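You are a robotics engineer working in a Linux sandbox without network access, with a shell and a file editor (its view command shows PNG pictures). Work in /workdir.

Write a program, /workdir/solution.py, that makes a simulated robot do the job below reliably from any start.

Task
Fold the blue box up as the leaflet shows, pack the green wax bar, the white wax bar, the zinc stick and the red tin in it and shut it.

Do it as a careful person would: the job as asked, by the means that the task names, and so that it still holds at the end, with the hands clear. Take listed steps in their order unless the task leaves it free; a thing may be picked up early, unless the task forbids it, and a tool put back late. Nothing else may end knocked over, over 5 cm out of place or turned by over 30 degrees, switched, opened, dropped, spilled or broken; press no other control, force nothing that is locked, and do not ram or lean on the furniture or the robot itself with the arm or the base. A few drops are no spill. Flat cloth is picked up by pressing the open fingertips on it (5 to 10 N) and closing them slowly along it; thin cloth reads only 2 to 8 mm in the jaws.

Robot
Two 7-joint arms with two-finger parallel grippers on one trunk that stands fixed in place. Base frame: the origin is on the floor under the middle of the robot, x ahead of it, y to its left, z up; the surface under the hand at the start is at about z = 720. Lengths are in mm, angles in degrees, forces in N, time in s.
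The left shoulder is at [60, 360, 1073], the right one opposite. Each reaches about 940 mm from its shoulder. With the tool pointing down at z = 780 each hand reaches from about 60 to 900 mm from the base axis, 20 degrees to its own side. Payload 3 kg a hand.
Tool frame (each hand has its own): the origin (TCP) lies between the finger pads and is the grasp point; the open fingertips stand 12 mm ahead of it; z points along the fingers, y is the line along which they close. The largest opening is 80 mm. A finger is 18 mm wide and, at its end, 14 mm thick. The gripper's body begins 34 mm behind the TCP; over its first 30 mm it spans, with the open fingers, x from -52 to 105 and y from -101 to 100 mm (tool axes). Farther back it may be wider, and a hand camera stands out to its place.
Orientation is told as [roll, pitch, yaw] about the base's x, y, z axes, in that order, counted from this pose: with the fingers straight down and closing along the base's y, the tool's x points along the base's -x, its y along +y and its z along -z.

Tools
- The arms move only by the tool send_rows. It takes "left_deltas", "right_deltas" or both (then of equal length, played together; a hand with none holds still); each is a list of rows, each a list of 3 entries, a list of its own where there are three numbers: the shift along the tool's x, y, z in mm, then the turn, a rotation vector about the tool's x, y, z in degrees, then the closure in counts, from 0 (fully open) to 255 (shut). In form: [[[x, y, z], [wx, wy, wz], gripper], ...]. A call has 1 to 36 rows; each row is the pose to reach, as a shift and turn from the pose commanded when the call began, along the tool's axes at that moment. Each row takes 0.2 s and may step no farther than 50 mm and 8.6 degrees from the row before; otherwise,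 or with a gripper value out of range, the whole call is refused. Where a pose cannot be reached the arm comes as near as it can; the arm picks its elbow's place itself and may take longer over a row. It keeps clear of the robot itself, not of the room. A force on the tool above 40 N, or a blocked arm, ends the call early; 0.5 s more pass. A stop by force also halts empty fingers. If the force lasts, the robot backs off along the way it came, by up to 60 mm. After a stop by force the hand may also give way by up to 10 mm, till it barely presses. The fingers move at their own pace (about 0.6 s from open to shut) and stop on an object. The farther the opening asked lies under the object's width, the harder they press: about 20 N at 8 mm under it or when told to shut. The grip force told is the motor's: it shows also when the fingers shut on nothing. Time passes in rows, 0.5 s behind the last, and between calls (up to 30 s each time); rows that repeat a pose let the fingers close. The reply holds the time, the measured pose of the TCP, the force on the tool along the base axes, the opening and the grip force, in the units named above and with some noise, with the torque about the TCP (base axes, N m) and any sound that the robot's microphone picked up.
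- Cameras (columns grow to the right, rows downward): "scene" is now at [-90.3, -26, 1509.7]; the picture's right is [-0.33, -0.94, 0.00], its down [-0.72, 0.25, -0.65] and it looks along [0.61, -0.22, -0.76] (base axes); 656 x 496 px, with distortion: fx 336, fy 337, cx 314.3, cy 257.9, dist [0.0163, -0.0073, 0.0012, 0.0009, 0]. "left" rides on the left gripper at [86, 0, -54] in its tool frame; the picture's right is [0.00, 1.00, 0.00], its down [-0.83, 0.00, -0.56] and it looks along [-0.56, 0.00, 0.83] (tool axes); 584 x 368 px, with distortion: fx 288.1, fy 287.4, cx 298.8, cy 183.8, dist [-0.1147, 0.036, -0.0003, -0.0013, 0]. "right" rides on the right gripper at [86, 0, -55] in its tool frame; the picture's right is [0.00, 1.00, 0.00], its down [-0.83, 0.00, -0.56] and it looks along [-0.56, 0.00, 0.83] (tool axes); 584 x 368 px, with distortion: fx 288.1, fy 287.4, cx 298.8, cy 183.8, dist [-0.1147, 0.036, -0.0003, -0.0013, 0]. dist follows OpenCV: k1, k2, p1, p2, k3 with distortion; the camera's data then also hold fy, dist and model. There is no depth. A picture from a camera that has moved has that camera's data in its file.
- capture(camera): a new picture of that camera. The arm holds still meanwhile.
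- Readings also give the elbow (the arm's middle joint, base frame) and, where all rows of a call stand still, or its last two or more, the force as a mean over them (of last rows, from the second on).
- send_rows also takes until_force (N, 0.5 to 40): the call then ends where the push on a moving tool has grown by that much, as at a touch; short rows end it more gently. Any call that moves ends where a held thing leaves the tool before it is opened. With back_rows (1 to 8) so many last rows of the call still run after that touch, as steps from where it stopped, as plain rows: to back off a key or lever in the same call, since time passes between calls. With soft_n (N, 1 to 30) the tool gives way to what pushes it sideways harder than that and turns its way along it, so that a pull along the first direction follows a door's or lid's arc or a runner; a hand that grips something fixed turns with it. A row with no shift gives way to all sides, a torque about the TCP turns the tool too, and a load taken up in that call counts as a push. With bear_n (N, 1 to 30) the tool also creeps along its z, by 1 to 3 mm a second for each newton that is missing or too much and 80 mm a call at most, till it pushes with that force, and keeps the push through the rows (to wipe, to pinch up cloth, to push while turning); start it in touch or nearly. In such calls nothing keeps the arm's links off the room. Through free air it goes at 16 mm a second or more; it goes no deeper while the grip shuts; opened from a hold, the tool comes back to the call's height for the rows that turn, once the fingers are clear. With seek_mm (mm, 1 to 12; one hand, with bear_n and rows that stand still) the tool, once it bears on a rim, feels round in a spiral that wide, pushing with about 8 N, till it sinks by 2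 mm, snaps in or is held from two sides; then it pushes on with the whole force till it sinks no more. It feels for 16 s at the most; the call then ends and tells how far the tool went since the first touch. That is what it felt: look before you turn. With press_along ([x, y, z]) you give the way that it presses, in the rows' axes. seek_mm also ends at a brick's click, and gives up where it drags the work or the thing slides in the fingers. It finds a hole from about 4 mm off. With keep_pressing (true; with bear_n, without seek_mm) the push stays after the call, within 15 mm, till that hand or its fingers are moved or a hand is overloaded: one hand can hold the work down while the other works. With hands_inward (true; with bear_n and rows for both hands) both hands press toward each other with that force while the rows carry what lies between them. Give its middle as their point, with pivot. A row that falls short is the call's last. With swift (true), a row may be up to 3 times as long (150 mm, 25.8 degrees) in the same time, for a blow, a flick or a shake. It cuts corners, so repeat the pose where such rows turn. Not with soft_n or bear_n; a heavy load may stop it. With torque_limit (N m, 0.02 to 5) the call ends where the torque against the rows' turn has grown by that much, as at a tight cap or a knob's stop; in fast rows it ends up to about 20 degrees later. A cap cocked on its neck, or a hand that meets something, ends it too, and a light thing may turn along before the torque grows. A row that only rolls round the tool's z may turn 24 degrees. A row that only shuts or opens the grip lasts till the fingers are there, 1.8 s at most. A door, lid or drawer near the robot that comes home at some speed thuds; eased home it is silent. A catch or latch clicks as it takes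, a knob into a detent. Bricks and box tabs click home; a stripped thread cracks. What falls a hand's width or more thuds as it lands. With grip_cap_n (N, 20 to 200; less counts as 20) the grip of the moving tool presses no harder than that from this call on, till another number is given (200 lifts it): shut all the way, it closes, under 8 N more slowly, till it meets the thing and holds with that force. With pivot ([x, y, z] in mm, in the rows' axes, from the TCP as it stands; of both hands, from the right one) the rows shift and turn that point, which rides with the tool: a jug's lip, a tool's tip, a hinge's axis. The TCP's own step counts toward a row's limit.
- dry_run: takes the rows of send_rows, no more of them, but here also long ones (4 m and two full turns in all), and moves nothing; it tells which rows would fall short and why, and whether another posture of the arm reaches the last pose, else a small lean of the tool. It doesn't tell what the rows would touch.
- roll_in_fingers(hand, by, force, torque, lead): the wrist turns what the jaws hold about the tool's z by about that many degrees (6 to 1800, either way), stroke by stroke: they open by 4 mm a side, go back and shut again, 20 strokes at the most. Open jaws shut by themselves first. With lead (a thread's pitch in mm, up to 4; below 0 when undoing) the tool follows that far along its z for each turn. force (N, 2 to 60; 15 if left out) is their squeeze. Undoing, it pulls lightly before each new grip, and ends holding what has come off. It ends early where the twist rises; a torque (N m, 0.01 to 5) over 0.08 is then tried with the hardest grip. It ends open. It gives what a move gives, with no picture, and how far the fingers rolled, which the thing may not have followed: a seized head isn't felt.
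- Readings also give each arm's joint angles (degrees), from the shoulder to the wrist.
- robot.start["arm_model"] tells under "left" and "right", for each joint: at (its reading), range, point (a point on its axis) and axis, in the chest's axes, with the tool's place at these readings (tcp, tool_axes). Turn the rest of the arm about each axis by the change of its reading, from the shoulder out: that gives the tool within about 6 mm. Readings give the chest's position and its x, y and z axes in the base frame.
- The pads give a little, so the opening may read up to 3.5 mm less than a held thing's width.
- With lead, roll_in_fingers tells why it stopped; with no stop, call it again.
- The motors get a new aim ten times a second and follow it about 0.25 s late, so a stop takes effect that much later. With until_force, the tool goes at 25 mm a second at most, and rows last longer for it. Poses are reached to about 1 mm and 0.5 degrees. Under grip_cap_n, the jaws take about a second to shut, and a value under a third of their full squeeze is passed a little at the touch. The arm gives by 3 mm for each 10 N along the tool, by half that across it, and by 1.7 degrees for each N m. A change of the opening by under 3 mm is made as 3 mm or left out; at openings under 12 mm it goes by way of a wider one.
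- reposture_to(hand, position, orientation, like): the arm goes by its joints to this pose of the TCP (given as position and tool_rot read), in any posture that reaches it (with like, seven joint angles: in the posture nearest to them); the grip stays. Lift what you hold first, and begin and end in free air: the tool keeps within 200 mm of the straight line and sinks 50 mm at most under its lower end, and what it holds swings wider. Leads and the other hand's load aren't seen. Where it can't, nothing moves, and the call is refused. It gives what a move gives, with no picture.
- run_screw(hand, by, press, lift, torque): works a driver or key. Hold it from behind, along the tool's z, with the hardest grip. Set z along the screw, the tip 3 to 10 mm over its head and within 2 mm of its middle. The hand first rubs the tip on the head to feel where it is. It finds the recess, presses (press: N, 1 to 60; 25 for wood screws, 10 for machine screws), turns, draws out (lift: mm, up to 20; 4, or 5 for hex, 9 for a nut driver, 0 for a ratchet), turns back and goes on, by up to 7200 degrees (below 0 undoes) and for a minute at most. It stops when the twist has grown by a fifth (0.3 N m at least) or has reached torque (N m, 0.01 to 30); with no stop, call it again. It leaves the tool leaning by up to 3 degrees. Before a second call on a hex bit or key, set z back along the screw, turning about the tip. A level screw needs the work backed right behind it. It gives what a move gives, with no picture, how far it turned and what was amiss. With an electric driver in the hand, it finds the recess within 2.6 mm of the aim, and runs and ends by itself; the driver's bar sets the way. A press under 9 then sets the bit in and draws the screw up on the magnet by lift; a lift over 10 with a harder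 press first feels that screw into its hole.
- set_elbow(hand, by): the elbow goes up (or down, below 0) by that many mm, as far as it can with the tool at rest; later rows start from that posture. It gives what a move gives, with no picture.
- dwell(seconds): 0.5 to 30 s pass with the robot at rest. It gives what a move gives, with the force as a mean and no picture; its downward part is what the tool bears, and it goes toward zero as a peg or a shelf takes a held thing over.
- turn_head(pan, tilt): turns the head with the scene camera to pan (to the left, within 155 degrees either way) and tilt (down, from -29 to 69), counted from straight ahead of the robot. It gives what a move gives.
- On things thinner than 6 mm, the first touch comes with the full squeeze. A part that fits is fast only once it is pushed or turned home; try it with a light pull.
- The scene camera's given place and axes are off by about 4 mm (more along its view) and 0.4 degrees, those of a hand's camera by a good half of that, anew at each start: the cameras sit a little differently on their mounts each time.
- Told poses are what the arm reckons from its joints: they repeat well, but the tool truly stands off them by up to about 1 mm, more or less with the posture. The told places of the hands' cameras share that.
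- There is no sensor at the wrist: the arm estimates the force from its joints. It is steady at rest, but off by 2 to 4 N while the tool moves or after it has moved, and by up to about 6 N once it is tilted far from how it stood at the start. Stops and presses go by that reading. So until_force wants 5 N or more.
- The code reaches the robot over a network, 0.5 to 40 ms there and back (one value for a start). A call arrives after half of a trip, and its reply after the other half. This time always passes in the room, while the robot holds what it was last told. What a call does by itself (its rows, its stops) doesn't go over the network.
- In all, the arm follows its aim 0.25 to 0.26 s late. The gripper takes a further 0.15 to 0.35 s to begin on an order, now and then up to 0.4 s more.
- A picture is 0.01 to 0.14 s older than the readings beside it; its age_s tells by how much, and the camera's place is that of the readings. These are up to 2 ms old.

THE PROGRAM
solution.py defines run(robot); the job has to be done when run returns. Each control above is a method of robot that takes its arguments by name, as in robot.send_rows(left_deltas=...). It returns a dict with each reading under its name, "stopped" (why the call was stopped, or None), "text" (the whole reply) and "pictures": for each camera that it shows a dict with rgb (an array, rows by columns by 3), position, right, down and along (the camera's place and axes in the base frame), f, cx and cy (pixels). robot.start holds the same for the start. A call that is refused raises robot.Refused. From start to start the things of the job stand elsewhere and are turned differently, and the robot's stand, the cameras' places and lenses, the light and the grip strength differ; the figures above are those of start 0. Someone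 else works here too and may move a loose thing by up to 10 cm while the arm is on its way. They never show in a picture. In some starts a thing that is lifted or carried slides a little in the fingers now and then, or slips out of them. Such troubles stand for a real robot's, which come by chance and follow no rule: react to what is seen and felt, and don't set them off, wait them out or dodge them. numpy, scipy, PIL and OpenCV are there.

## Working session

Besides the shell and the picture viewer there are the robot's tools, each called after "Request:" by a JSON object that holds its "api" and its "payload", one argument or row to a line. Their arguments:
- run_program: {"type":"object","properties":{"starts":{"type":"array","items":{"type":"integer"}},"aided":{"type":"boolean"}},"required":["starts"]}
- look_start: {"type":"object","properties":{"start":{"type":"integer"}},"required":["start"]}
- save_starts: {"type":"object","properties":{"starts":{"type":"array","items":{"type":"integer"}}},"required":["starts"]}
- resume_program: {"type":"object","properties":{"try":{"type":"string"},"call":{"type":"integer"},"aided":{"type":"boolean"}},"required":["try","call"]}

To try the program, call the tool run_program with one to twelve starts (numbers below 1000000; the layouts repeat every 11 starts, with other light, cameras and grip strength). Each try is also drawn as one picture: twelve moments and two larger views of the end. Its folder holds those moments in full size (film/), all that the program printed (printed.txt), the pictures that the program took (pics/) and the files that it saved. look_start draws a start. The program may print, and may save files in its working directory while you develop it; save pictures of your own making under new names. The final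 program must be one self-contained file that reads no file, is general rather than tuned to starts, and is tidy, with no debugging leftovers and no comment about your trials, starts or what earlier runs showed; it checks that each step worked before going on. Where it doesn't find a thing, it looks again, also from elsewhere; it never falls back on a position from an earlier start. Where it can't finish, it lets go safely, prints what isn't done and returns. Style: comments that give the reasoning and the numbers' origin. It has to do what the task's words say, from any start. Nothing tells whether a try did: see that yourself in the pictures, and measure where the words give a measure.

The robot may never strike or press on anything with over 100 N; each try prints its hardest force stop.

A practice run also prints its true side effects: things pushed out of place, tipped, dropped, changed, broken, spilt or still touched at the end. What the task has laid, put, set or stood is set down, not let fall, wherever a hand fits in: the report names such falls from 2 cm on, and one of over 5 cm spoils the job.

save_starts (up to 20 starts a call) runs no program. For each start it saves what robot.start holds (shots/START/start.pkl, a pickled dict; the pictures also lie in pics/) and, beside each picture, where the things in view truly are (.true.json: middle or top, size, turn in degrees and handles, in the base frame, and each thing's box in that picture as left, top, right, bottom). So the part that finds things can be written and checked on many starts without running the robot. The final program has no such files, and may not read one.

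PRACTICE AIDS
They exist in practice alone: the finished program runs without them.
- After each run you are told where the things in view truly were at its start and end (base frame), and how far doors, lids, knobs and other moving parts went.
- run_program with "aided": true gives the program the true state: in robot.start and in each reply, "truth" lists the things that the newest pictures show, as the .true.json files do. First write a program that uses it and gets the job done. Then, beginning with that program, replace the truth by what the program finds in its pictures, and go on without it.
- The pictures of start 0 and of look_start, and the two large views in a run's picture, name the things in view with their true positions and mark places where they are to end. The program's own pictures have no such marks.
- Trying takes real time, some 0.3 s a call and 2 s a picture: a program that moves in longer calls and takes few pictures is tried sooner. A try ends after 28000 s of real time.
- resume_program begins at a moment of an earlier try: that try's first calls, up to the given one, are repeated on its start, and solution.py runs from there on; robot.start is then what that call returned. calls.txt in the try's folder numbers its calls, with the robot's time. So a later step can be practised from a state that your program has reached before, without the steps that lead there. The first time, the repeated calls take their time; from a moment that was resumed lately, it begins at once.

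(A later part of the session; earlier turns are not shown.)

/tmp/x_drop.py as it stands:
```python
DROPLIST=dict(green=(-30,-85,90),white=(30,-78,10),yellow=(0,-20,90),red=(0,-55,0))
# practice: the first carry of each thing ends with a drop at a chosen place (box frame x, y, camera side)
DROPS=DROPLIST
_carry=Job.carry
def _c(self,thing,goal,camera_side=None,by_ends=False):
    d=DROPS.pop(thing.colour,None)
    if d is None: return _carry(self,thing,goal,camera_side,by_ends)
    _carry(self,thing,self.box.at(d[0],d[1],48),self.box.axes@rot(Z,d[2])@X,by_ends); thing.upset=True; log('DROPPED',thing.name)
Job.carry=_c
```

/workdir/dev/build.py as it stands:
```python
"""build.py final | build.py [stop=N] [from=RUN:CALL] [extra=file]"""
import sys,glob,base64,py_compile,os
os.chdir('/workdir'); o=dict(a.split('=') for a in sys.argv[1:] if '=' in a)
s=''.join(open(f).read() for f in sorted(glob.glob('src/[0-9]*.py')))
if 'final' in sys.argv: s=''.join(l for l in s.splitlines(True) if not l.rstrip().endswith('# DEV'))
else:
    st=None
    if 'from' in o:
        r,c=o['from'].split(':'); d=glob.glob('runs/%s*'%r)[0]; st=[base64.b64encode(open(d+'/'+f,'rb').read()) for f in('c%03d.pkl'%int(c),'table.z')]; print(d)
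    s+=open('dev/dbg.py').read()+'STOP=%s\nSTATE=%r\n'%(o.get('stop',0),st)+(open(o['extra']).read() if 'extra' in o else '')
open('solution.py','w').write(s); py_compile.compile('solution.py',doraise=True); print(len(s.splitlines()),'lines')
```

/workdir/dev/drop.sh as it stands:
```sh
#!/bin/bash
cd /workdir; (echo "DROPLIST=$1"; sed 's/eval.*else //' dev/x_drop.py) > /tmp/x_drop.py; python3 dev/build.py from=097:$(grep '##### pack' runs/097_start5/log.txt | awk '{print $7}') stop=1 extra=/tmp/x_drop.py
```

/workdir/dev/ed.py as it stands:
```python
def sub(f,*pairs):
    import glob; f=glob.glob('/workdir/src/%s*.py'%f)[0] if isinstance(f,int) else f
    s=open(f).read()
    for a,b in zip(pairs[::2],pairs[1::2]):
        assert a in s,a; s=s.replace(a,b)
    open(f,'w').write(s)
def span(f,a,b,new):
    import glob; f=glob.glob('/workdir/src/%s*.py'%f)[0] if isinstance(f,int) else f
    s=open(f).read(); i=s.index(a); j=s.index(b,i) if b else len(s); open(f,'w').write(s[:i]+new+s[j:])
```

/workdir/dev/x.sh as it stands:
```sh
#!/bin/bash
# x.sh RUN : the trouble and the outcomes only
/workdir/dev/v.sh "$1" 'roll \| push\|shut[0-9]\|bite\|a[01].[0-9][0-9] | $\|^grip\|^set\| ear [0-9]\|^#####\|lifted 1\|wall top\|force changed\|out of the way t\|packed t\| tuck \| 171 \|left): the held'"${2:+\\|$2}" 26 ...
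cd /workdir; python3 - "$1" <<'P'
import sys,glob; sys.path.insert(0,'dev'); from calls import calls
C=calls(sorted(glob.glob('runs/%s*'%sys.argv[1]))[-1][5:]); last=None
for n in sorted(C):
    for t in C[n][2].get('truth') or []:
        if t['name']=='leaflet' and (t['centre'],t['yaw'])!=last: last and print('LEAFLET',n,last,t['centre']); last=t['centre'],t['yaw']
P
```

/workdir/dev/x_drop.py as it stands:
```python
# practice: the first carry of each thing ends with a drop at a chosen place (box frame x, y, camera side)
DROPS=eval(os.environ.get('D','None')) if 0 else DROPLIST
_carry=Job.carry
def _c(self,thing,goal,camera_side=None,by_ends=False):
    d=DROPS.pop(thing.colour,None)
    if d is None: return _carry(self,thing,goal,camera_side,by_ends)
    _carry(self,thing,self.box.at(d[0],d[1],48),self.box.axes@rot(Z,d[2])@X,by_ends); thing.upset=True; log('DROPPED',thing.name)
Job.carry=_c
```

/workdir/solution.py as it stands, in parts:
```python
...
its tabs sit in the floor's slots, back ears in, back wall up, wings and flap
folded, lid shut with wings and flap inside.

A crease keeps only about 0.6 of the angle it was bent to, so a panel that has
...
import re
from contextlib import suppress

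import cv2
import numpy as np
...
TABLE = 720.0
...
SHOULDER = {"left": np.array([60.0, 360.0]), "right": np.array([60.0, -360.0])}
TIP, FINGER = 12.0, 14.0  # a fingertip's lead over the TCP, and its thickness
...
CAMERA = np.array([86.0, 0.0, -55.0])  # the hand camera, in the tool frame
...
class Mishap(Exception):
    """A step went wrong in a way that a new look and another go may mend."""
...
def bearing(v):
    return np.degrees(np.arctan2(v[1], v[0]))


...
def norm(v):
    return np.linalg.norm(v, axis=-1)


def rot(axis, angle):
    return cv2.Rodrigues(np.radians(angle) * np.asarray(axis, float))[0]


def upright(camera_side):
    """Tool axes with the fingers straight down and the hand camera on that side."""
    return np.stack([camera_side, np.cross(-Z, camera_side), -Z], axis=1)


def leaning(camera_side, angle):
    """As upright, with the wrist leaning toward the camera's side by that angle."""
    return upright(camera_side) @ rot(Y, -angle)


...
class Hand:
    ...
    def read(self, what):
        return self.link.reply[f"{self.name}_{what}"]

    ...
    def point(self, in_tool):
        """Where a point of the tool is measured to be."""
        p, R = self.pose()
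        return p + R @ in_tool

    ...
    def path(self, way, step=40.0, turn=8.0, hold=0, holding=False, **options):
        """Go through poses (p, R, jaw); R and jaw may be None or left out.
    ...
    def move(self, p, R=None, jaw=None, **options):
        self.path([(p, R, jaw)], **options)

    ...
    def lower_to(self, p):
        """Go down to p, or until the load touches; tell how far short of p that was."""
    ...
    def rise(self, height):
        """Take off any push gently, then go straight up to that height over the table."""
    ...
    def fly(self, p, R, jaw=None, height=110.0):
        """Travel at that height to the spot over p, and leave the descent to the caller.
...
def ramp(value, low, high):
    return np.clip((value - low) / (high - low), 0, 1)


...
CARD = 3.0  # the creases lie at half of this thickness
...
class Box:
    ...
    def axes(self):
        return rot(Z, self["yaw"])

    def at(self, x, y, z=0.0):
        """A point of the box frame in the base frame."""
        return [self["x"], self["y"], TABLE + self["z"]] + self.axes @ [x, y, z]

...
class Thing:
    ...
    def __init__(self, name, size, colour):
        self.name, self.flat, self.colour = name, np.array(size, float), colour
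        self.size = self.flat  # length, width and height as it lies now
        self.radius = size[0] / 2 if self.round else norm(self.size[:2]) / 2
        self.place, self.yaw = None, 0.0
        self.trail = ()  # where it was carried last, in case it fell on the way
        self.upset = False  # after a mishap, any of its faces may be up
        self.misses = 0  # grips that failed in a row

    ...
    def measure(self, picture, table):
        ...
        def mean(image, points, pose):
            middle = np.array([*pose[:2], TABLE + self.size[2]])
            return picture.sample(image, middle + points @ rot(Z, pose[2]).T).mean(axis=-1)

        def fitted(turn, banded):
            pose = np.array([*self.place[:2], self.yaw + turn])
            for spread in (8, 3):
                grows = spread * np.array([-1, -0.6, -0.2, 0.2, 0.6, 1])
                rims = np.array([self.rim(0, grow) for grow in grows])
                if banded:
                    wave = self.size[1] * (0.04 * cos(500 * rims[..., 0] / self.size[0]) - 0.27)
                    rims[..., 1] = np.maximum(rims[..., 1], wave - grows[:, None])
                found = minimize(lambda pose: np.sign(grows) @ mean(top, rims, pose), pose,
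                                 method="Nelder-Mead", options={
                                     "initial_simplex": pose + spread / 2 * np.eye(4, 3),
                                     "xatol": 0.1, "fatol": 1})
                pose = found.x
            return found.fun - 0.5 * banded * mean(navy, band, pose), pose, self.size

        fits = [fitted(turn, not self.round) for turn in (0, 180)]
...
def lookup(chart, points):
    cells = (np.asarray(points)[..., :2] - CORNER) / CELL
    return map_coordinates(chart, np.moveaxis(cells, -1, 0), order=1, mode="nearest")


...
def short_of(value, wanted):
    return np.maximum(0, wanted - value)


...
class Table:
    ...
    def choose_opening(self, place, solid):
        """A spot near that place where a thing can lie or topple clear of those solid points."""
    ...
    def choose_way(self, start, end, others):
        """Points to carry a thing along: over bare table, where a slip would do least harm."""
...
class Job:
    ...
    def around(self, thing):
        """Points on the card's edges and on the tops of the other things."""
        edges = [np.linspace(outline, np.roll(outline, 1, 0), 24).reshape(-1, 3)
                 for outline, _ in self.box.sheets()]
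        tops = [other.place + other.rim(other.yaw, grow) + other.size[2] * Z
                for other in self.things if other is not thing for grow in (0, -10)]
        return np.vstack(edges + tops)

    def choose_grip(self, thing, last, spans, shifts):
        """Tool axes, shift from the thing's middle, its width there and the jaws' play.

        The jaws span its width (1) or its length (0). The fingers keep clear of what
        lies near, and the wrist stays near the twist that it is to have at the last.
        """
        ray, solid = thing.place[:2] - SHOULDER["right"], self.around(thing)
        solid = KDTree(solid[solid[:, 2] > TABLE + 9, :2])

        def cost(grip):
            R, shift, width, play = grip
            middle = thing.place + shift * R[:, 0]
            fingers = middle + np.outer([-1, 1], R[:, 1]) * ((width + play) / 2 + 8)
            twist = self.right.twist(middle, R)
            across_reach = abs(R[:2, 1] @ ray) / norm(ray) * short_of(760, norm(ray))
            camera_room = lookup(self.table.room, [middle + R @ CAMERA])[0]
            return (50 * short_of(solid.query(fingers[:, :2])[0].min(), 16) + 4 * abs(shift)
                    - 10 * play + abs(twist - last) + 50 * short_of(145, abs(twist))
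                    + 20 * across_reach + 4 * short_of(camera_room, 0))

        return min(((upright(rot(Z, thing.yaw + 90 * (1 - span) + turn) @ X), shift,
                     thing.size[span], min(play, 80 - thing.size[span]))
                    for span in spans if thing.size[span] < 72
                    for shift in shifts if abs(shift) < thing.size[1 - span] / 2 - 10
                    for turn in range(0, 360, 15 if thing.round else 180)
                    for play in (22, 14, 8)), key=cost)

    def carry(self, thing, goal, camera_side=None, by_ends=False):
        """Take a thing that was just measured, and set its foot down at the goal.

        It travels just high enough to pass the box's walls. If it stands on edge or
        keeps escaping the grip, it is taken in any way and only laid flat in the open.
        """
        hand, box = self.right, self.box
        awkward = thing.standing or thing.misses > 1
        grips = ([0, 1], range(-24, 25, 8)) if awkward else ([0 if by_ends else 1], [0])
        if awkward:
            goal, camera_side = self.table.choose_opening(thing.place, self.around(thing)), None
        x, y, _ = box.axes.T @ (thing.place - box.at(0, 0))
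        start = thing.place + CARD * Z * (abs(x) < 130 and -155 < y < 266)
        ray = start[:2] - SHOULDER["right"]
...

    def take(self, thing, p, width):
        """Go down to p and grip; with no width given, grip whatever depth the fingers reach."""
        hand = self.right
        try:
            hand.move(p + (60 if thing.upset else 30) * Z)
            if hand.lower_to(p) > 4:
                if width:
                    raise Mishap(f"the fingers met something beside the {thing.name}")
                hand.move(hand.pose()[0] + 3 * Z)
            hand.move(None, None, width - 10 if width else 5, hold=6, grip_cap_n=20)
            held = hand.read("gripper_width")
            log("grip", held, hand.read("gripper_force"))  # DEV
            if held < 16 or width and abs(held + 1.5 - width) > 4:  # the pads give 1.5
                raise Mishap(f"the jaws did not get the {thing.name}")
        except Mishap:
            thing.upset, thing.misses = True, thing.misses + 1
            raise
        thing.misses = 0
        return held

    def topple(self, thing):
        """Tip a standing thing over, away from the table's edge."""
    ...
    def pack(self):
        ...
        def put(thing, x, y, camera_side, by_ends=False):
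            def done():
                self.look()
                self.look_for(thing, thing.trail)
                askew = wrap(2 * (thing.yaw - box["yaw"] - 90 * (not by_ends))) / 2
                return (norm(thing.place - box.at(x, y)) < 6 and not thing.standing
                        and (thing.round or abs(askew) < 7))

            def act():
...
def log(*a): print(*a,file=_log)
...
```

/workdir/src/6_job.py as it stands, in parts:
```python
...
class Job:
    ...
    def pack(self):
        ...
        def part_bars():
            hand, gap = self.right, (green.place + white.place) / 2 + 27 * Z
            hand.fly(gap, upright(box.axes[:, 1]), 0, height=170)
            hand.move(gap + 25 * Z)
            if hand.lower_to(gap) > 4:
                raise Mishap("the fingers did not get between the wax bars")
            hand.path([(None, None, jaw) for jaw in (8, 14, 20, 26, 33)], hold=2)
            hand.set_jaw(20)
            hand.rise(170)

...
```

```bash
cd /workdir && python3 - <<'P'
exec(open('dev/ed.py').read())
sub(3,'''# grips that failed in a row''','''# grips that failed or slipped since it was last set down''')
span(6,'''    def choose_grip(self''','''    def take(self''','''    def choose_grip(self, thing, last, spans, shifts):
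        """Tool axes, shift along the thing, width gripped, the jaws' play and the fingers' room.

        The jaws span its width (1) or its length (0). The fingers keep clear of what
        lies near, and the wrist stays near the twist that it is to have at the last.
        """
        ray, solid = thing.place[:2] - SHOULDER["right"], self.around(thing)
        solid, grips = KDTree(solid[solid[:, 2] > TABLE + 9, :2]), {}
        turns = range(0, 360, 15 if thing.round else 180)
        for span, shift, turn, play in product(spans, shifts, turns, (22, 14, 10, 8)):
            width = thing.size[span]
            if width + play > 80 or abs(shift) > thing.size[1 - span] / 2 - 10:
                continue
            R = upright(rot(Z, thing.yaw + 90 * (1 - span) + turn) @ X)
            middle = thing.place + shift * R[:, 0]
            fingers = middle + np.outer([-1, 1], R[:, 1]) * (width + play + FINGER) / 2
            room = solid.query(fingers[:, :2])[0].min() - FINGER / 2
            twist = self.right.twist(middle, R)
            across_reach = abs(R[:2, 1] @ ray) / norm(ray) * short_of(760, norm(ray))
            cost = (50 * short_of(room, 10) - 10 * play + 4 * abs(shift)
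                    + abs(twist - last) + 50 * short_of(145, abs(twist)) + 20 * across_reach
                    + 4 * short_of(lookup(self.table.room, [middle + R @ CAMERA])[0], 0))
            grips[cost] = R, shift, width, play, room
        return grips[min(grips)]

    def carry(self, thing, goal, camera_side=None, by_ends=False):
        """Take a thing that was just measured, and set its foot down at the goal.

        It travels just high enough to pass the box's walls. If it stands on edge or
        allows no proper grip, it is taken in any way and only laid flat in the open.
        """
        hand, box = self.right, self.box
        last = -45 if camera_side is None else hand.twist(goal, upright(camera_side))
        R, shift, width, play, room = self.choose_grip(thing, last, [0 if by_ends else 1], [0])
        awkward = thing.standing or thing.misses > 1 or room < 0
        if awkward:
            goal, camera_side = self.table.choose_opening(thing.place, self.around(thing)), None
            R, shift, width, play, _ = self.choose_grip(thing, -45, [0, 1], range(-24, 25, 8))
        x, y, _ = box.axes.T @ (thing.place - box.at(0, 0))
        start = thing.place + CARD * Z * (abs(x) < 130 and -155 < y < 266)
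        ray, first = start[:2] - SHOULDER["right"], hand.twist(start, R)
        # Taken by its ends, the stick is set so close to the back wall that the hand has to
        # lean away from the lid.
        lean = -15 if by_ends else 0
        if camera_side is None:
            last = np.clip(first, -100, 100)
            # Beyond its upright reach the hand leans toward its shoulder.
            lean = 25 * ramp(norm(ray), 750, 810) * -np.sign(R[:2, 0] @ ray)
        grip, R = shift * R[:, 0], leaning(R[:, 0], lean)
        grip += max(16, thing.size[2] - 14) * Z - 7 * R[:, 2]  # fingertips 11 mm up, or more
        log("carry", thing.name, "awkward" * int(awkward), thing.size, shift, width, play, goal)  # DEV
        hand.fly(start + grip, R, width + play, height=170)
        held = self.take(thing, start + grip, None if awkward else width)

        others = [other for other in self.things if other is not thing and other not in self.packed]
        way = self.table.choose_way(thing.place, np.array([*goal[:2], TABLE]), others)
        x, y, _ = ((way - box.at(0, 0)) @ box.axes).T
        past_lid = box["back wall"] > 10 and ((abs(x) < 210) & (y > 60)).any()
        height = 165 if past_lid else 49 if box["left side"] + box["right side"] > 20 else 36
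        height += hand.p[2] - start[2] - grip[2]
        swing = last + bearing(goal[:2] - SHOULDER["right"]) - first - bearing(ray)
        turns = [rot(Z, k * swing) for k in np.linspace(0, 1, len(way))]
        poses = [(p + turn @ grip + height * Z, turn @ R) for p, turn in zip(way, turns)]
        try:
            hand.move(*poses[0], step=12, holding=True)
            hand.path(poses[1:], step=25, turn=6, hold=1, holding=True)
            if hand.read("gripper_width") < held - 4:
                raise Mishap(f"the {thing.name} slipped out of the fingers")
            # A touch well above the goal means that something lies under it.
            short = hand.lower_to(goal + turns[-1] @ grip)
            log("set", thing.name, "short %.1f" % short, hand.read("gripper_width"))  # DEV
            if short > 12 and not awkward:
                hand.path(poses[::-1], step=25, turn=6, holding=True)
                raise Mishap(f"there is no room for the {thing.name} where it should go")
        except Mishap:
            thing.upset, thing.misses = True, 1
            if hand.read("gripper_width") > held - 4:
                hand.lower_to(np.array([*hand.p[:2], TABLE + grip[2]]))
            raise
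        finally:
            thing.place = np.array([*hand.point(-R.T @ grip)[:2], TABLE])
            thing.trail = way[::-4]
        thing.yaw += swing
        hand.move(None, None, min(80, held + 6 + 20 * awkward), hold=3)
        hand.move(hand.p + 30 * Z, step=10)
        if thing.standing:
            self.topple(thing)
        hand.rise(170)

''')
sub(1,'from contextlib import suppress\n','from contextlib import suppress\nfrom itertools import product\n')
sub(6,'''                return (norm(thing.place - box.at(x, y)) < 6 and not thing.standing
                        and (thing.round or abs(askew) < 7))
''','''                off = min(norm(thing.place - box.at(spread * x, y)) for spread in (1, 1.1, 1.2))
                return (off < 6 and (thing.round or abs(askew) < 7)
                        and not thing.standing and not thing.misses)
''')
P
python3 dev/build.py final && awk 'length>100{print FILENAME": "FNR": "length}' solution.py; sed -i 's/thing.upset=True;/thing.upset=True; thing.misses=1;/' dev/x_drop.py; dev/drop.sh "dict(green=(-30,-52,5),white=(20,-50,80),yellow=(10,-76,70),red=(0,-80,0))"
cat > dev/d.sh <<'P'
#!/bin/bash
cd /workdir; grep -v '^look\|^==\|force changed\|^grip\|^#' runs/$1*/log.txt | sed '/Traceback/,$d' | grep 'UPSET\|MISHAP\|awkward\|DROPPED\|!\|short [0-9][0-9]' | sed 's/ wax bar//; s/ | take.*//; s/UPSET //' | cut -c1-130; dev/x.sh $1 | grep LEAFLET
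P
chmod +x dev/d.sh
```

```text
1686 lines
runs/097_start5
1795 lines
```

Request:
{"api": "resume_program", "payload": {
  "try": "097_start5",
  "call": 691,
  "aided": true
}}

```text
start 5: the program ran to its end; ended at 1849 s after 304 calls; force stops 0; side effects: none; picture: runs/110_start5/film.png
truly, at the start (base frame, mm): blue box middle [623.0, -259.0, 721.0], turned -90.0 degrees; green wax bar middle [567.0, 66.0, 732.0], turned 90.0 degrees; blue box inside top [624.0, -259.0, 723.0], turned -90.0 degrees; white wax bar middle [502.0, -65.0, 732.0], turned 173.0 degrees; zinc stick middle [599.0, -562.0, 733.0], turned -116.0 degrees; red tin middle [683.0, -492.0, 731.0], turned -135.0 degrees; leaflet middle [710.0, 154.0, 853.0], turned -79.0 degrees; blue box left side middle [623.0, -148.0, 721.0], turned to 0.0 degrees (shut 90.0, open 0.0); blue box right front ear middle [533.0, -370.0, 721.0], turned to 0.0 degrees (shut 90.0, open 0.0); blue box inner wall middle [489.0, -259.0, 721.0], turned to 0.0 degrees (shut 90.0, open 0.0); blue box left front ear middle [533.0, -148.0, 721.0], turned to 0.0 degrees (shut 90.0, open 0.0); blue box left back ear middle [711.0, -148.0, 721.0], turned to 0.0 degrees (shut 90.0, open 0.0); blue box wall top middle [511.0, -259.0, 721.0], turned to -0.0 degrees (shut 90.0, open 0.0); blue box front wall middle [534.0, -259.0, 721.0], turned to -0.0 degrees (shut 90.0, open 0.0); blue box left lid wing middle [797.0, -158.0, 721.0], turned to 0.0 degrees (shut 90.0, open 0.0); blue box right side middle [623.0, -370.0, 721.0], turned to 0.0 degrees (shut 90.0, open 0.0)
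truly, at the end (base frame, mm): blue box middle [545.0, -228.0, 721.0], turned -167.0 degrees; green wax bar middle [601.0, -206.0, 735.0], turned 103.0 degrees; blue box inside top [545.0, -229.0, 723.0], turned -167.0 degrees; white wax bar middle [491.0, -231.0, 735.0], turned 103.0 degrees; zinc stick middle [556.0, -272.0, 736.0], turned 13.0 degrees; red tin middle [543.0, -141.0, 743.0], turned -147.0 degrees; blue box wall top middle [530.0, -163.0, 761.0], turned to 89.0 degrees (shut 90.0, open 0.0); blue box front wall middle [530.0, -160.0, 741.0], turned to 89.2 degrees (shut 90.0, open 0.0); blue box inner wall middle [531.0, -167.0, 741.0], turned to 89.9 degrees (shut 90.0, open 0.0); blue box left side middle [634.0, -207.0, 741.0], turned to 89.8 degrees (shut 90.0, open 0.0); blue box right side middle [455.0, -248.0, 741.0], turned to 88.9 degrees (shut 90.0, open 0.0); blue box left back ear middle [627.0, -275.0, 741.0], turned to 93.2 degrees (shut 90.0, open 0.0); blue box right back ear middle [492.0, -307.0, 741.0], turned to 91.6 degrees (shut 90.0, open 0.0); blue box back wall middle [564.0, -310.0, 733.0], turned to 37.0 degrees (shut 90.0, open 0.0); blue box left lid wing middle [661.0, -350.0, 796.0], turned to 94.8 degrees (shut 90.0, open 0.0); blue box lid middle [579.0, -376.0, 783.0], turned to -0.5 degrees (shut 90.0, open 0.0)
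truly, parts that move: blue box left side turns from 90 (shut) to 0 (open) degrees: 0 at the start, 0 to 90.2 on the way, 89.8 at the end; blue box right front ear turns from 90 (shut) to 0 (open) degrees: 0 at the start, 0 to 0 on the way, 0 at the end; blue box inner wall turns from 90 (shut) to 0 (open) degrees: 0 at the start, 0 to 91.1 on the way, 89.9 at the end; blue box left front ear turns from 90 (shut) to 0 (open) degrees: 0 at the start, 0 to 0 on the way, 0 at the end; blue box left back ear turns from 90 (shut) to 0 (open) degrees: 0 at the start, 0 to 93.2 on the way, 93.2 at the end; blue box wall top turns from 90 (shut) to 0 (open) degrees: -0 at the start, -0 to 89 on the way, 89 at the end; blue box front wall turns from 90 (shut) to 0 (open) degrees: -0 at the start, -0 to 89.2 on the way, 89.2 at the end; blue box left lid wing turns from 90 (shut) to 0 (open) degrees: 0 at the start, 0 to 94.8 on the way, 94.8 at the end
Getting the white wax bar packed: the fingers met something beside the white wax bar
Getting the red tin packed: stopped in row 2 (right hand): the held thing left the tool; the commanded pose is now the measured one
Getting the red tin packed: stopped in row 3 (right hand): the held thing left the tool; the commanded pose is now the measured one
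Getting the red tin packed: stopped in row 3 (right hand): the held thing left the tool; the commanded pose is now the measured one
Getting the red tin packed: stopped in row 3 (right hand): the held thing left the tool; the commanded pose is now the measured one
Getting the red tin packed: stopped in row 2 (right hand): the held thing left the tool; the commanded pose is now the measured one
Getting the red tin packed: stopped in row 3 (right hand): the held thing left the tool; the commanded pose is now the measured one
Getting the red tin packed: stopped in row 3 (right hand): the held thing left the tool; the commanded pose is now the measured one
Getting the red tin packed: stopped in row 3 (right hand): the held thing left the tool; the commanded pose is now the measured one
Getting the red tin packed: stopped in row 3 (right hand): the held thing left the tool; the commanded pose is now the measured one
Stopped: could not get the red tin packed. Not done: pack the four things; shut the lid.
```

```bash
cd /workdir; dev/d.sh 110
```

```text
DROPPED green
green 712 0.99 2.03 2.02 2.66 1.40 1.46 [75. 48. 24.] (735.0, 180) (-36 3)
green 714 1.00 2.03 2.03 2.66 1.37 1.45 [75. 48. 24.] (735.0, 180) (-36 2)
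green 730 1.00 1.91 1.90 2.54 1.40 1.47 [75. 48. 24.] (735.0, 180) (-42 -12)
DROPPED white
white 750 0.71 2.59 1.95 1.80 0.90 0.86 [75. 48. 24.] (757.0, 42) (28 -42) ERR [-3.   2.8  2. ]
MISHAP the fingers met something beside the white
white 762 0.66 2.46 1.04 1.69 1.39 1.10 [75. 48. 24.] (755.0, 36) (26 -35) ERR [-1.7  2.6  1.5]
carry white awkward [75. 48. 24.] -16 48.0 8 [465. 110. 720.]
white 779 0.69 2.74 2.13 1.80 1.18 1.42 [75. 48. 24.] (732.0, 0) (3 -348)
white 795 0.70 2.83 2.15 1.81 1.11 1.43 [75. 48. 24.] (735.0, 0) (42 -10)
green 799 0.98 1.71 1.96 2.58 1.38 1.45 [75. 48. 24.] (735.0, 180) (-45 -10)
white 801 0.69 2.83 2.19 1.79 1.05 1.46 [75. 48. 24.] (735.0, 0) (42 -10)
green 813 1.00 1.86 1.91 2.50 1.40 1.46 [75. 48. 24.] (735.0, 180) (-60 -11)
white 815 0.71 2.76 2.16 1.60 1.19 1.37 [75. 48. 24.] (735.0, 0) (55 -10)
DROPPED zinc stick
zinc  834 0.69 1.75 1.70 2.32 2.28 1.64 [70. 27. 26.] (733.0, 90) (-3 -96)
zinc  849 0.62 1.94 1.93 2.12 2.26 1.22 [70. 26. 27.] (736.0, 90) (-1 45)
DROPPED red tin
red t 869 0.78 0.83 0.83 0.83 1.93 1.93 [48. 22. 48.] (743.0, 86) (0 -84) ERR [  1.2   0.4 172.9]
carry red tin awkward [48. 22. 48.] 0 48.0 22 [519. -79. 720.]
   ! 875 row 2 (right): the held thing left the tool
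MISHAP stopped in row 2 (right hand): the held thing left the tool; the comma | carry < _c
red t 883 0.79 0.79 0.79 0.79 1.95 1.95 [48. 22. 48.] (743.0, 85) (-2 -83) ERR [  2.2  -0.8 171. ]
carry red tin awkward [48. 22. 48.] 0 48.0 22 [519. -79. 720.]
   ! 889 row 3 (right): the held thing left the tool
MISHAP stopped in row 3 (right hand): the held thing left the tool; the comma | carry < _c
red t 897 0.78 0.82 0.82 0.82 1.90 1.90 [48. 22. 48.] (743.0, 83) (-4 -83) ERR [  2.6  -0.9 168.4]
carry red tin awkward [48. 22. 48.] 0 48.0 22 [519. -79. 720.]
   ! 903 row 3 (right): the held thing left the tool
MISHAP stopped in row 3 (right hand): the held thing left the tool; the comma | carry < _c
red t 911 0.77 0.80 0.80 0.80 1.88 1.88 [48. 22. 48.] (743.0, 82) (-6 -83) ERR [  1.9  -0.5 165.8]
carry red tin awkward [48. 22. 48.] 0 48.0 22 [519. -79. 720.]
   ! 917 row 3 (right): the held thing left the tool
MISHAP stopped in row 3 (right hand): the held thing left the tool; the comma | carry < _c
red t 925 0.78 0.83 0.83 0.83 1.86 1.86 [48. 22. 48.] (743.0, 82) (-7 -83) ERR [  0.6  -1.2 164.8]
carry red tin awkward [48. 22. 48.] 0 48.0 22 [519. -79. 720.]
   ! 931 row 2 (right): the held thing left the tool
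MISHAP stopped in row 2 (right hand): the held thing left the tool; the comma | carry < _c
red t 939 0.79 0.83 0.83 0.83 1.86 1.86 [48. 22. 48.] (743.0, 82) (-8 -84) ERR [  1.9  -0.8 165.5]
carry red tin awkward [48. 22. 48.] 0 48.0 22 [519. -79. 720.]
   ! 945 row 3 (right): the held thing left the tool
MISHAP stopped in row 3 (right hand): the held thing left the tool; the comma | carry < _c
red t 953 0.77 0.82 0.82 0.82 1.87 1.87 [48. 22. 48.] (743.0, 82) (-8 -83) ERR [  1.  -1. 166.]
carry red tin awkward [48. 22. 48.] 0 48.0 22 [519. -79. 720.]
   ! 959 row 3 (right): the held thing left the tool
MISHAP stopped in row 3 (right hand): the held thing left the tool; the comma | carry < _c
red t 967 0.78 0.85 0.85 0.85 1.85 1.85 [48. 22. 48.] (743.0, 82) (-12 -84) ERR [  2.3  -0.7 165.6]
carry red tin awkward [48. 22. 48.] 0 48.0 22 [519. -79. 720.]
   ! 973 row 3 (right): the held thing left the tool
MISHAP stopped in row 3 (right hand): the held thing left the tool; the comma | carry < _c
red t 981 0.79 0.82 0.82 0.82 1.89 1.89 [48. 22. 48.] (743.0, 82) (-15 -83) ERR [  2.   -0.9 163.8]
carry red tin awkward [48. 22. 48.] 0 48.0 22 [519. -79. 720.]
   ! 987 row 3 (right): the held thing left the tool
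MISHAP stopped in row 3 (right hand): the held thing left the tool; the comma | carry < _c
red t 995 0.78 0.86 0.86 0.86 1.86 1.86 [48. 22. 48.] (743.0, 82) (-18 -84) ERR [  1.8  -1.3 159.2]
```

```bash
cd /workdir && python3 - <<'P'
exec(open('dev/ed.py').read())
sub(6,'''        grip += max(16, thing.size[2] - 14) * Z - 7 * R[:, 2]  # fingertips 11 mm up, or more
''','''        # The fingertips stay 11 mm over the thing's foot, and the gripper's body over its top.
        grip += max(16, thing.size[2] - 32) * Z - 7 * R[:, 2]
''','''            hand.path([(None, None, jaw) for jaw in (8, 14, 20, 26, 33)], hold=2)
''','''            # Long steps of the jaws would fling the bars into the way of the lid's wings.
            for jaw in (12, 16, 20, 24, 28, 32):
                hand.move(box.at(0, -11, 27), None, jaw, hold=1)
''')
P
dev/drop.sh "dict(yellow=(0,-52,90),red=(0,-80,0))"
```

```text
runs/097_start5
1798 lines
```

Request:
{"api": "resume_program", "payload": {
  "try": "097_start5",
  "call": 691,
  "aided": true
}}

```text
start 5: the program ran to its end; ended at 1662 s after 190 calls; force stops 0; side effects: none; picture: runs/111_start5/film.png
truly, at the start (base frame, mm): blue box middle [623.0, -259.0, 721.0], turned -90.0 degrees; green wax bar middle [567.0, 66.0, 732.0], turned 90.0 degrees; blue box inside top [624.0, -259.0, 723.0], turned -90.0 degrees; white wax bar middle [502.0, -65.0, 732.0], turned 173.0 degrees; zinc stick middle [599.0, -562.0, 733.0], turned -116.0 degrees; red tin middle [683.0, -492.0, 731.0], turned -135.0 degrees; leaflet middle [710.0, 154.0, 853.0], turned -79.0 degrees; blue box left side middle [623.0, -148.0, 721.0], turned to 0.0 degrees (shut 90.0, open 0.0); blue box right front ear middle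 [533.0, -370.0, 721.0], turned to 0.0 degrees (shut 90.0, open 0.0); blue box inner wall middle [489.0, -259.0, 721.0], turned to 0.0 degrees (shut 90.0, open 0.0); blue box left front ear middle [533.0, -148.0, 721.0], turned to 0.0 degrees (shut 90.0, open 0.0); blue box left back ear middle [711.0, -148.0, 721.0], turned to 0.0 degrees (shut 90.0, open 0.0); blue box wall top middle [511.0, -259.0, 721.0], turned to -0.0 degrees (shut 90.0, open 0.0); blue box front wall middle [534.0, -259.0, 721.0], turned to -0.0 degrees (shut 90.0, open 0.0); blue box left lid wing middle [797.0, -158.0, 721.0], turned to 0.0 degrees (shut 90.0, open 0.0); blue box right side middle [623.0, -370.0, 721.0], turned to 0.0 degrees (shut 90.0, open 0.0)
truly, at the end (base frame, mm): blue box middle [546.0, -230.0, 721.0], turned -166.0 degrees; green wax bar middle [597.0, -208.0, 735.0], turned 103.0 degrees; blue box inside top [546.0, -231.0, 723.0], turned -166.0 degrees; white wax bar middle [489.0, -234.0, 735.0], turned 104.0 degrees; zinc stick middle [558.0, -276.0, 736.0], turned 14.0 degrees; red tin middle [542.0, -220.0, 734.0], turned 44.0 degrees; blue box wall top middle [530.0, -166.0, 761.0], turned to 87.8 degrees (shut 90.0, open 0.0); blue box inner wall middle [531.0, -169.0, 742.0], turned to 91.1 degrees (shut 90.0, open 0.0); blue box front wall middle [529.0, -162.0, 741.0], turned to 89.2 degrees (shut 90.0, open 0.0); blue box right side middle [456.0, -252.0, 741.0], turned to 88.9 degrees (shut 90.0, open 0.0); blue box left side middle [634.0, -208.0, 741.0], turned to 90.0 degrees (shut 90.0, open 0.0); blue box right back ear middle [494.0, -310.0, 741.0], turned to 91.6 degrees (shut 90.0, open 0.0); blue box left back ear middle [628.0, -275.0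, 741.0], turned to 93.2 degrees (shut 90.0, open 0.0); blue box right lid wing middle [496.0, -390.0, 798.0], turned to 89.7 degrees (shut 90.0, open 0.0); blue box lid middle [582.0, -376.0, 785.0], turned to -0.3 degrees (shut 90.0, open 0.0); blue box left lid wing middle [663.0, -349.0, 798.0], turned to 94.8 degrees (shut 90.0, open 0.0)
truly, parts that move: blue box left side turns from 90 (shut) to 0 (open) degrees: 0 at the start, 0 to 90.2 on the way, 90 at the end; blue box right front ear turns from 90 (shut) to 0 (open) degrees: 0 at the start, 0 to 0 on the way, 0 at the end; blue box inner wall turns from 90 (shut) to 0 (open) degrees: 0 at the start, 0 to 91.1 on the way, 91.1 at the end; blue box left front ear turns from 90 (shut) to 0 (open) degrees: 0 at the start, 0 to 0 on the way, 0 at the end; blue box left back ear turns from 90 (shut) to 0 (open) degrees: 0 at the start, 0 to 93.2 on the way, 93.2 at the end; blue box wall top turns from 90 (shut) to 0 (open) degrees: -0 at the start, -0 to 87.8 on the way, 87.8 at the end; blue box front wall turns from 90 (shut) to 0 (open) degrees: -0 at the start, -0 to 89.2 on the way, 89.2 at the end; blue box left lid wing turns from 90 (shut) to 0 (open) degrees: 0 at the start, 0 to 94.8 on the way, 94.8 at the end
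Getting the zinc stick packed: the jaws did not get the zinc stick
Getting the zinc stick packed: the jaws did not get the zinc stick
Stopped: dev stop. Not done: shut the lid.
```

```bash
cd /workdir; dev/d.sh 111; grep '^green\|^white' runs/111*/log.txt | tail -4
```

```text
DROPPED zinc stick
zinc  776 0.68 1.36 1.26 1.72 1.59 2.02 [27. 26. 70.] (760.0, 90) (-20 -28) ERR [19.   6.5 -0.5]
carry zinc stick awkward [27. 26. 70.] 0 27.0 22 [492.  65. 720.]
MISHAP the jaws did not get the zinc stick
zinc  790 0.68 1.21 1.31 1.68 1.56 1.99 [27. 26. 70.] (760.0, 90) (-21 -27) ERR [20.3  5.5  0.2]
carry zinc stick awkward [27. 26. 70.] 0 27.0 22 [492.  65. 720.]
MISHAP the jaws did not get the zinc stick
zinc  804 0.69 1.16 1.20 1.64 1.52 1.91 [27. 26. 70.] (760.0, 90) (18 -27) ERR [-17.3  -3.6   0.2]
zinc  806 0.69 1.12 1.36 1.62 1.48 2.07 [27. 26. 70.] (760.0, 90) (-19 -27) ERR [18.4  4.9 -0.7]
zinc  808 0.68 1.36 1.30 1.73 1.61 1.94 [27. 26. 70.] (760.0, 90) (19 -29) ERR [-19.   -2.4   0.5]
carry zinc stick awkward [27. 26. 70.] 0 26.0 8 [492.  65. 720.]
zinc  828 0.65 1.74 1.70 2.46 2.37 1.74 [70. 27. 26.] (733.0, 90) (-37 -308)
zinc  843 0.65 1.78 1.80 2.33 2.34 1.50 [70. 26. 27.] (736.0, 90) (-0 47)
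DROPPED red tin
red t 863 0.83 2.52 2.52 2.52 0.91 0.91 [48. 48. 22.] None (-7 -117)
red t 865 0.82 2.55 2.55 2.55 0.84 0.84 [48. 48. 22.] None (-7 -118)
red t 881 0.83 2.68 2.68 2.68 0.87 0.87 [48. 48. 22.] (734.0, 180) (2 -11)
green 736 0.61 (-41 -11)
white 738 0.56 (42 -10)
green 755 0.62 (-54 -10)
white 757 0.56 (58 -11)
```

```bash
cd /workdir && python3 - <<'P'
exec(open('dev/ed.py').read())
sub(3,'''            return found.fun - 0.5 * banded * mean(navy, band, pose), pose, self.size
''','''            # A small face also fits the end of a larger one, so it has to fit better.
            misfit = found.fun + 0.01 * self.size[2] - 0.5 * banded * mean(navy, band, pose)
            return misfit, pose, self.size
''')
sub(1,'''folded, lid shut with wings and flap inside.
''','''folded, lid shut with wings and flap inside. The program keeps to it, except
that wings and flap are creased just before the back wall goes up, while the
table still backs the lid.
''')
P
python3 dev/build.py final && awk 'length>100{print FILENAME": "FNR": "length}' solution.py; cp solution.py dev/final_112.py; cp -r src dev/src_112
grep -n 'DEV\|log(\|note(\|open(\|pickle\|truth' solution.py; python3 - <<'P'
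import ast,builtins,symtable
src=open('/workdir/solution.py').read(); ns={}; exec(src,ns)
def walk(t):
    for s in t.get_symbols():
        if s.is_global() and s.is_referenced() and s.get_name() not in ns and not hasattr(builtins,s.get_name()): print('undefined',t.get_name(),s.get_name())
        if t.get_type()=='function' and s.is_local() and s.is_assigned() and not s.is_referenced() and s.get_name()!='_' and not any(s.get_name() in c.get_identifiers() for c in t.get_children()): print('unused',t.get_name(),s.get_name())
    for c in t.get_children(): walk(c)
walk(symtable.symtable(src,'s','exec'))
P
```

```text
1693 lines
651:        light = np.log(rgb.mean(2))
undefined top name
unused path jaw
unused measure fitted
unused measure near
unused pose flare
unused photograph k
unused survey table
unused carry height
```

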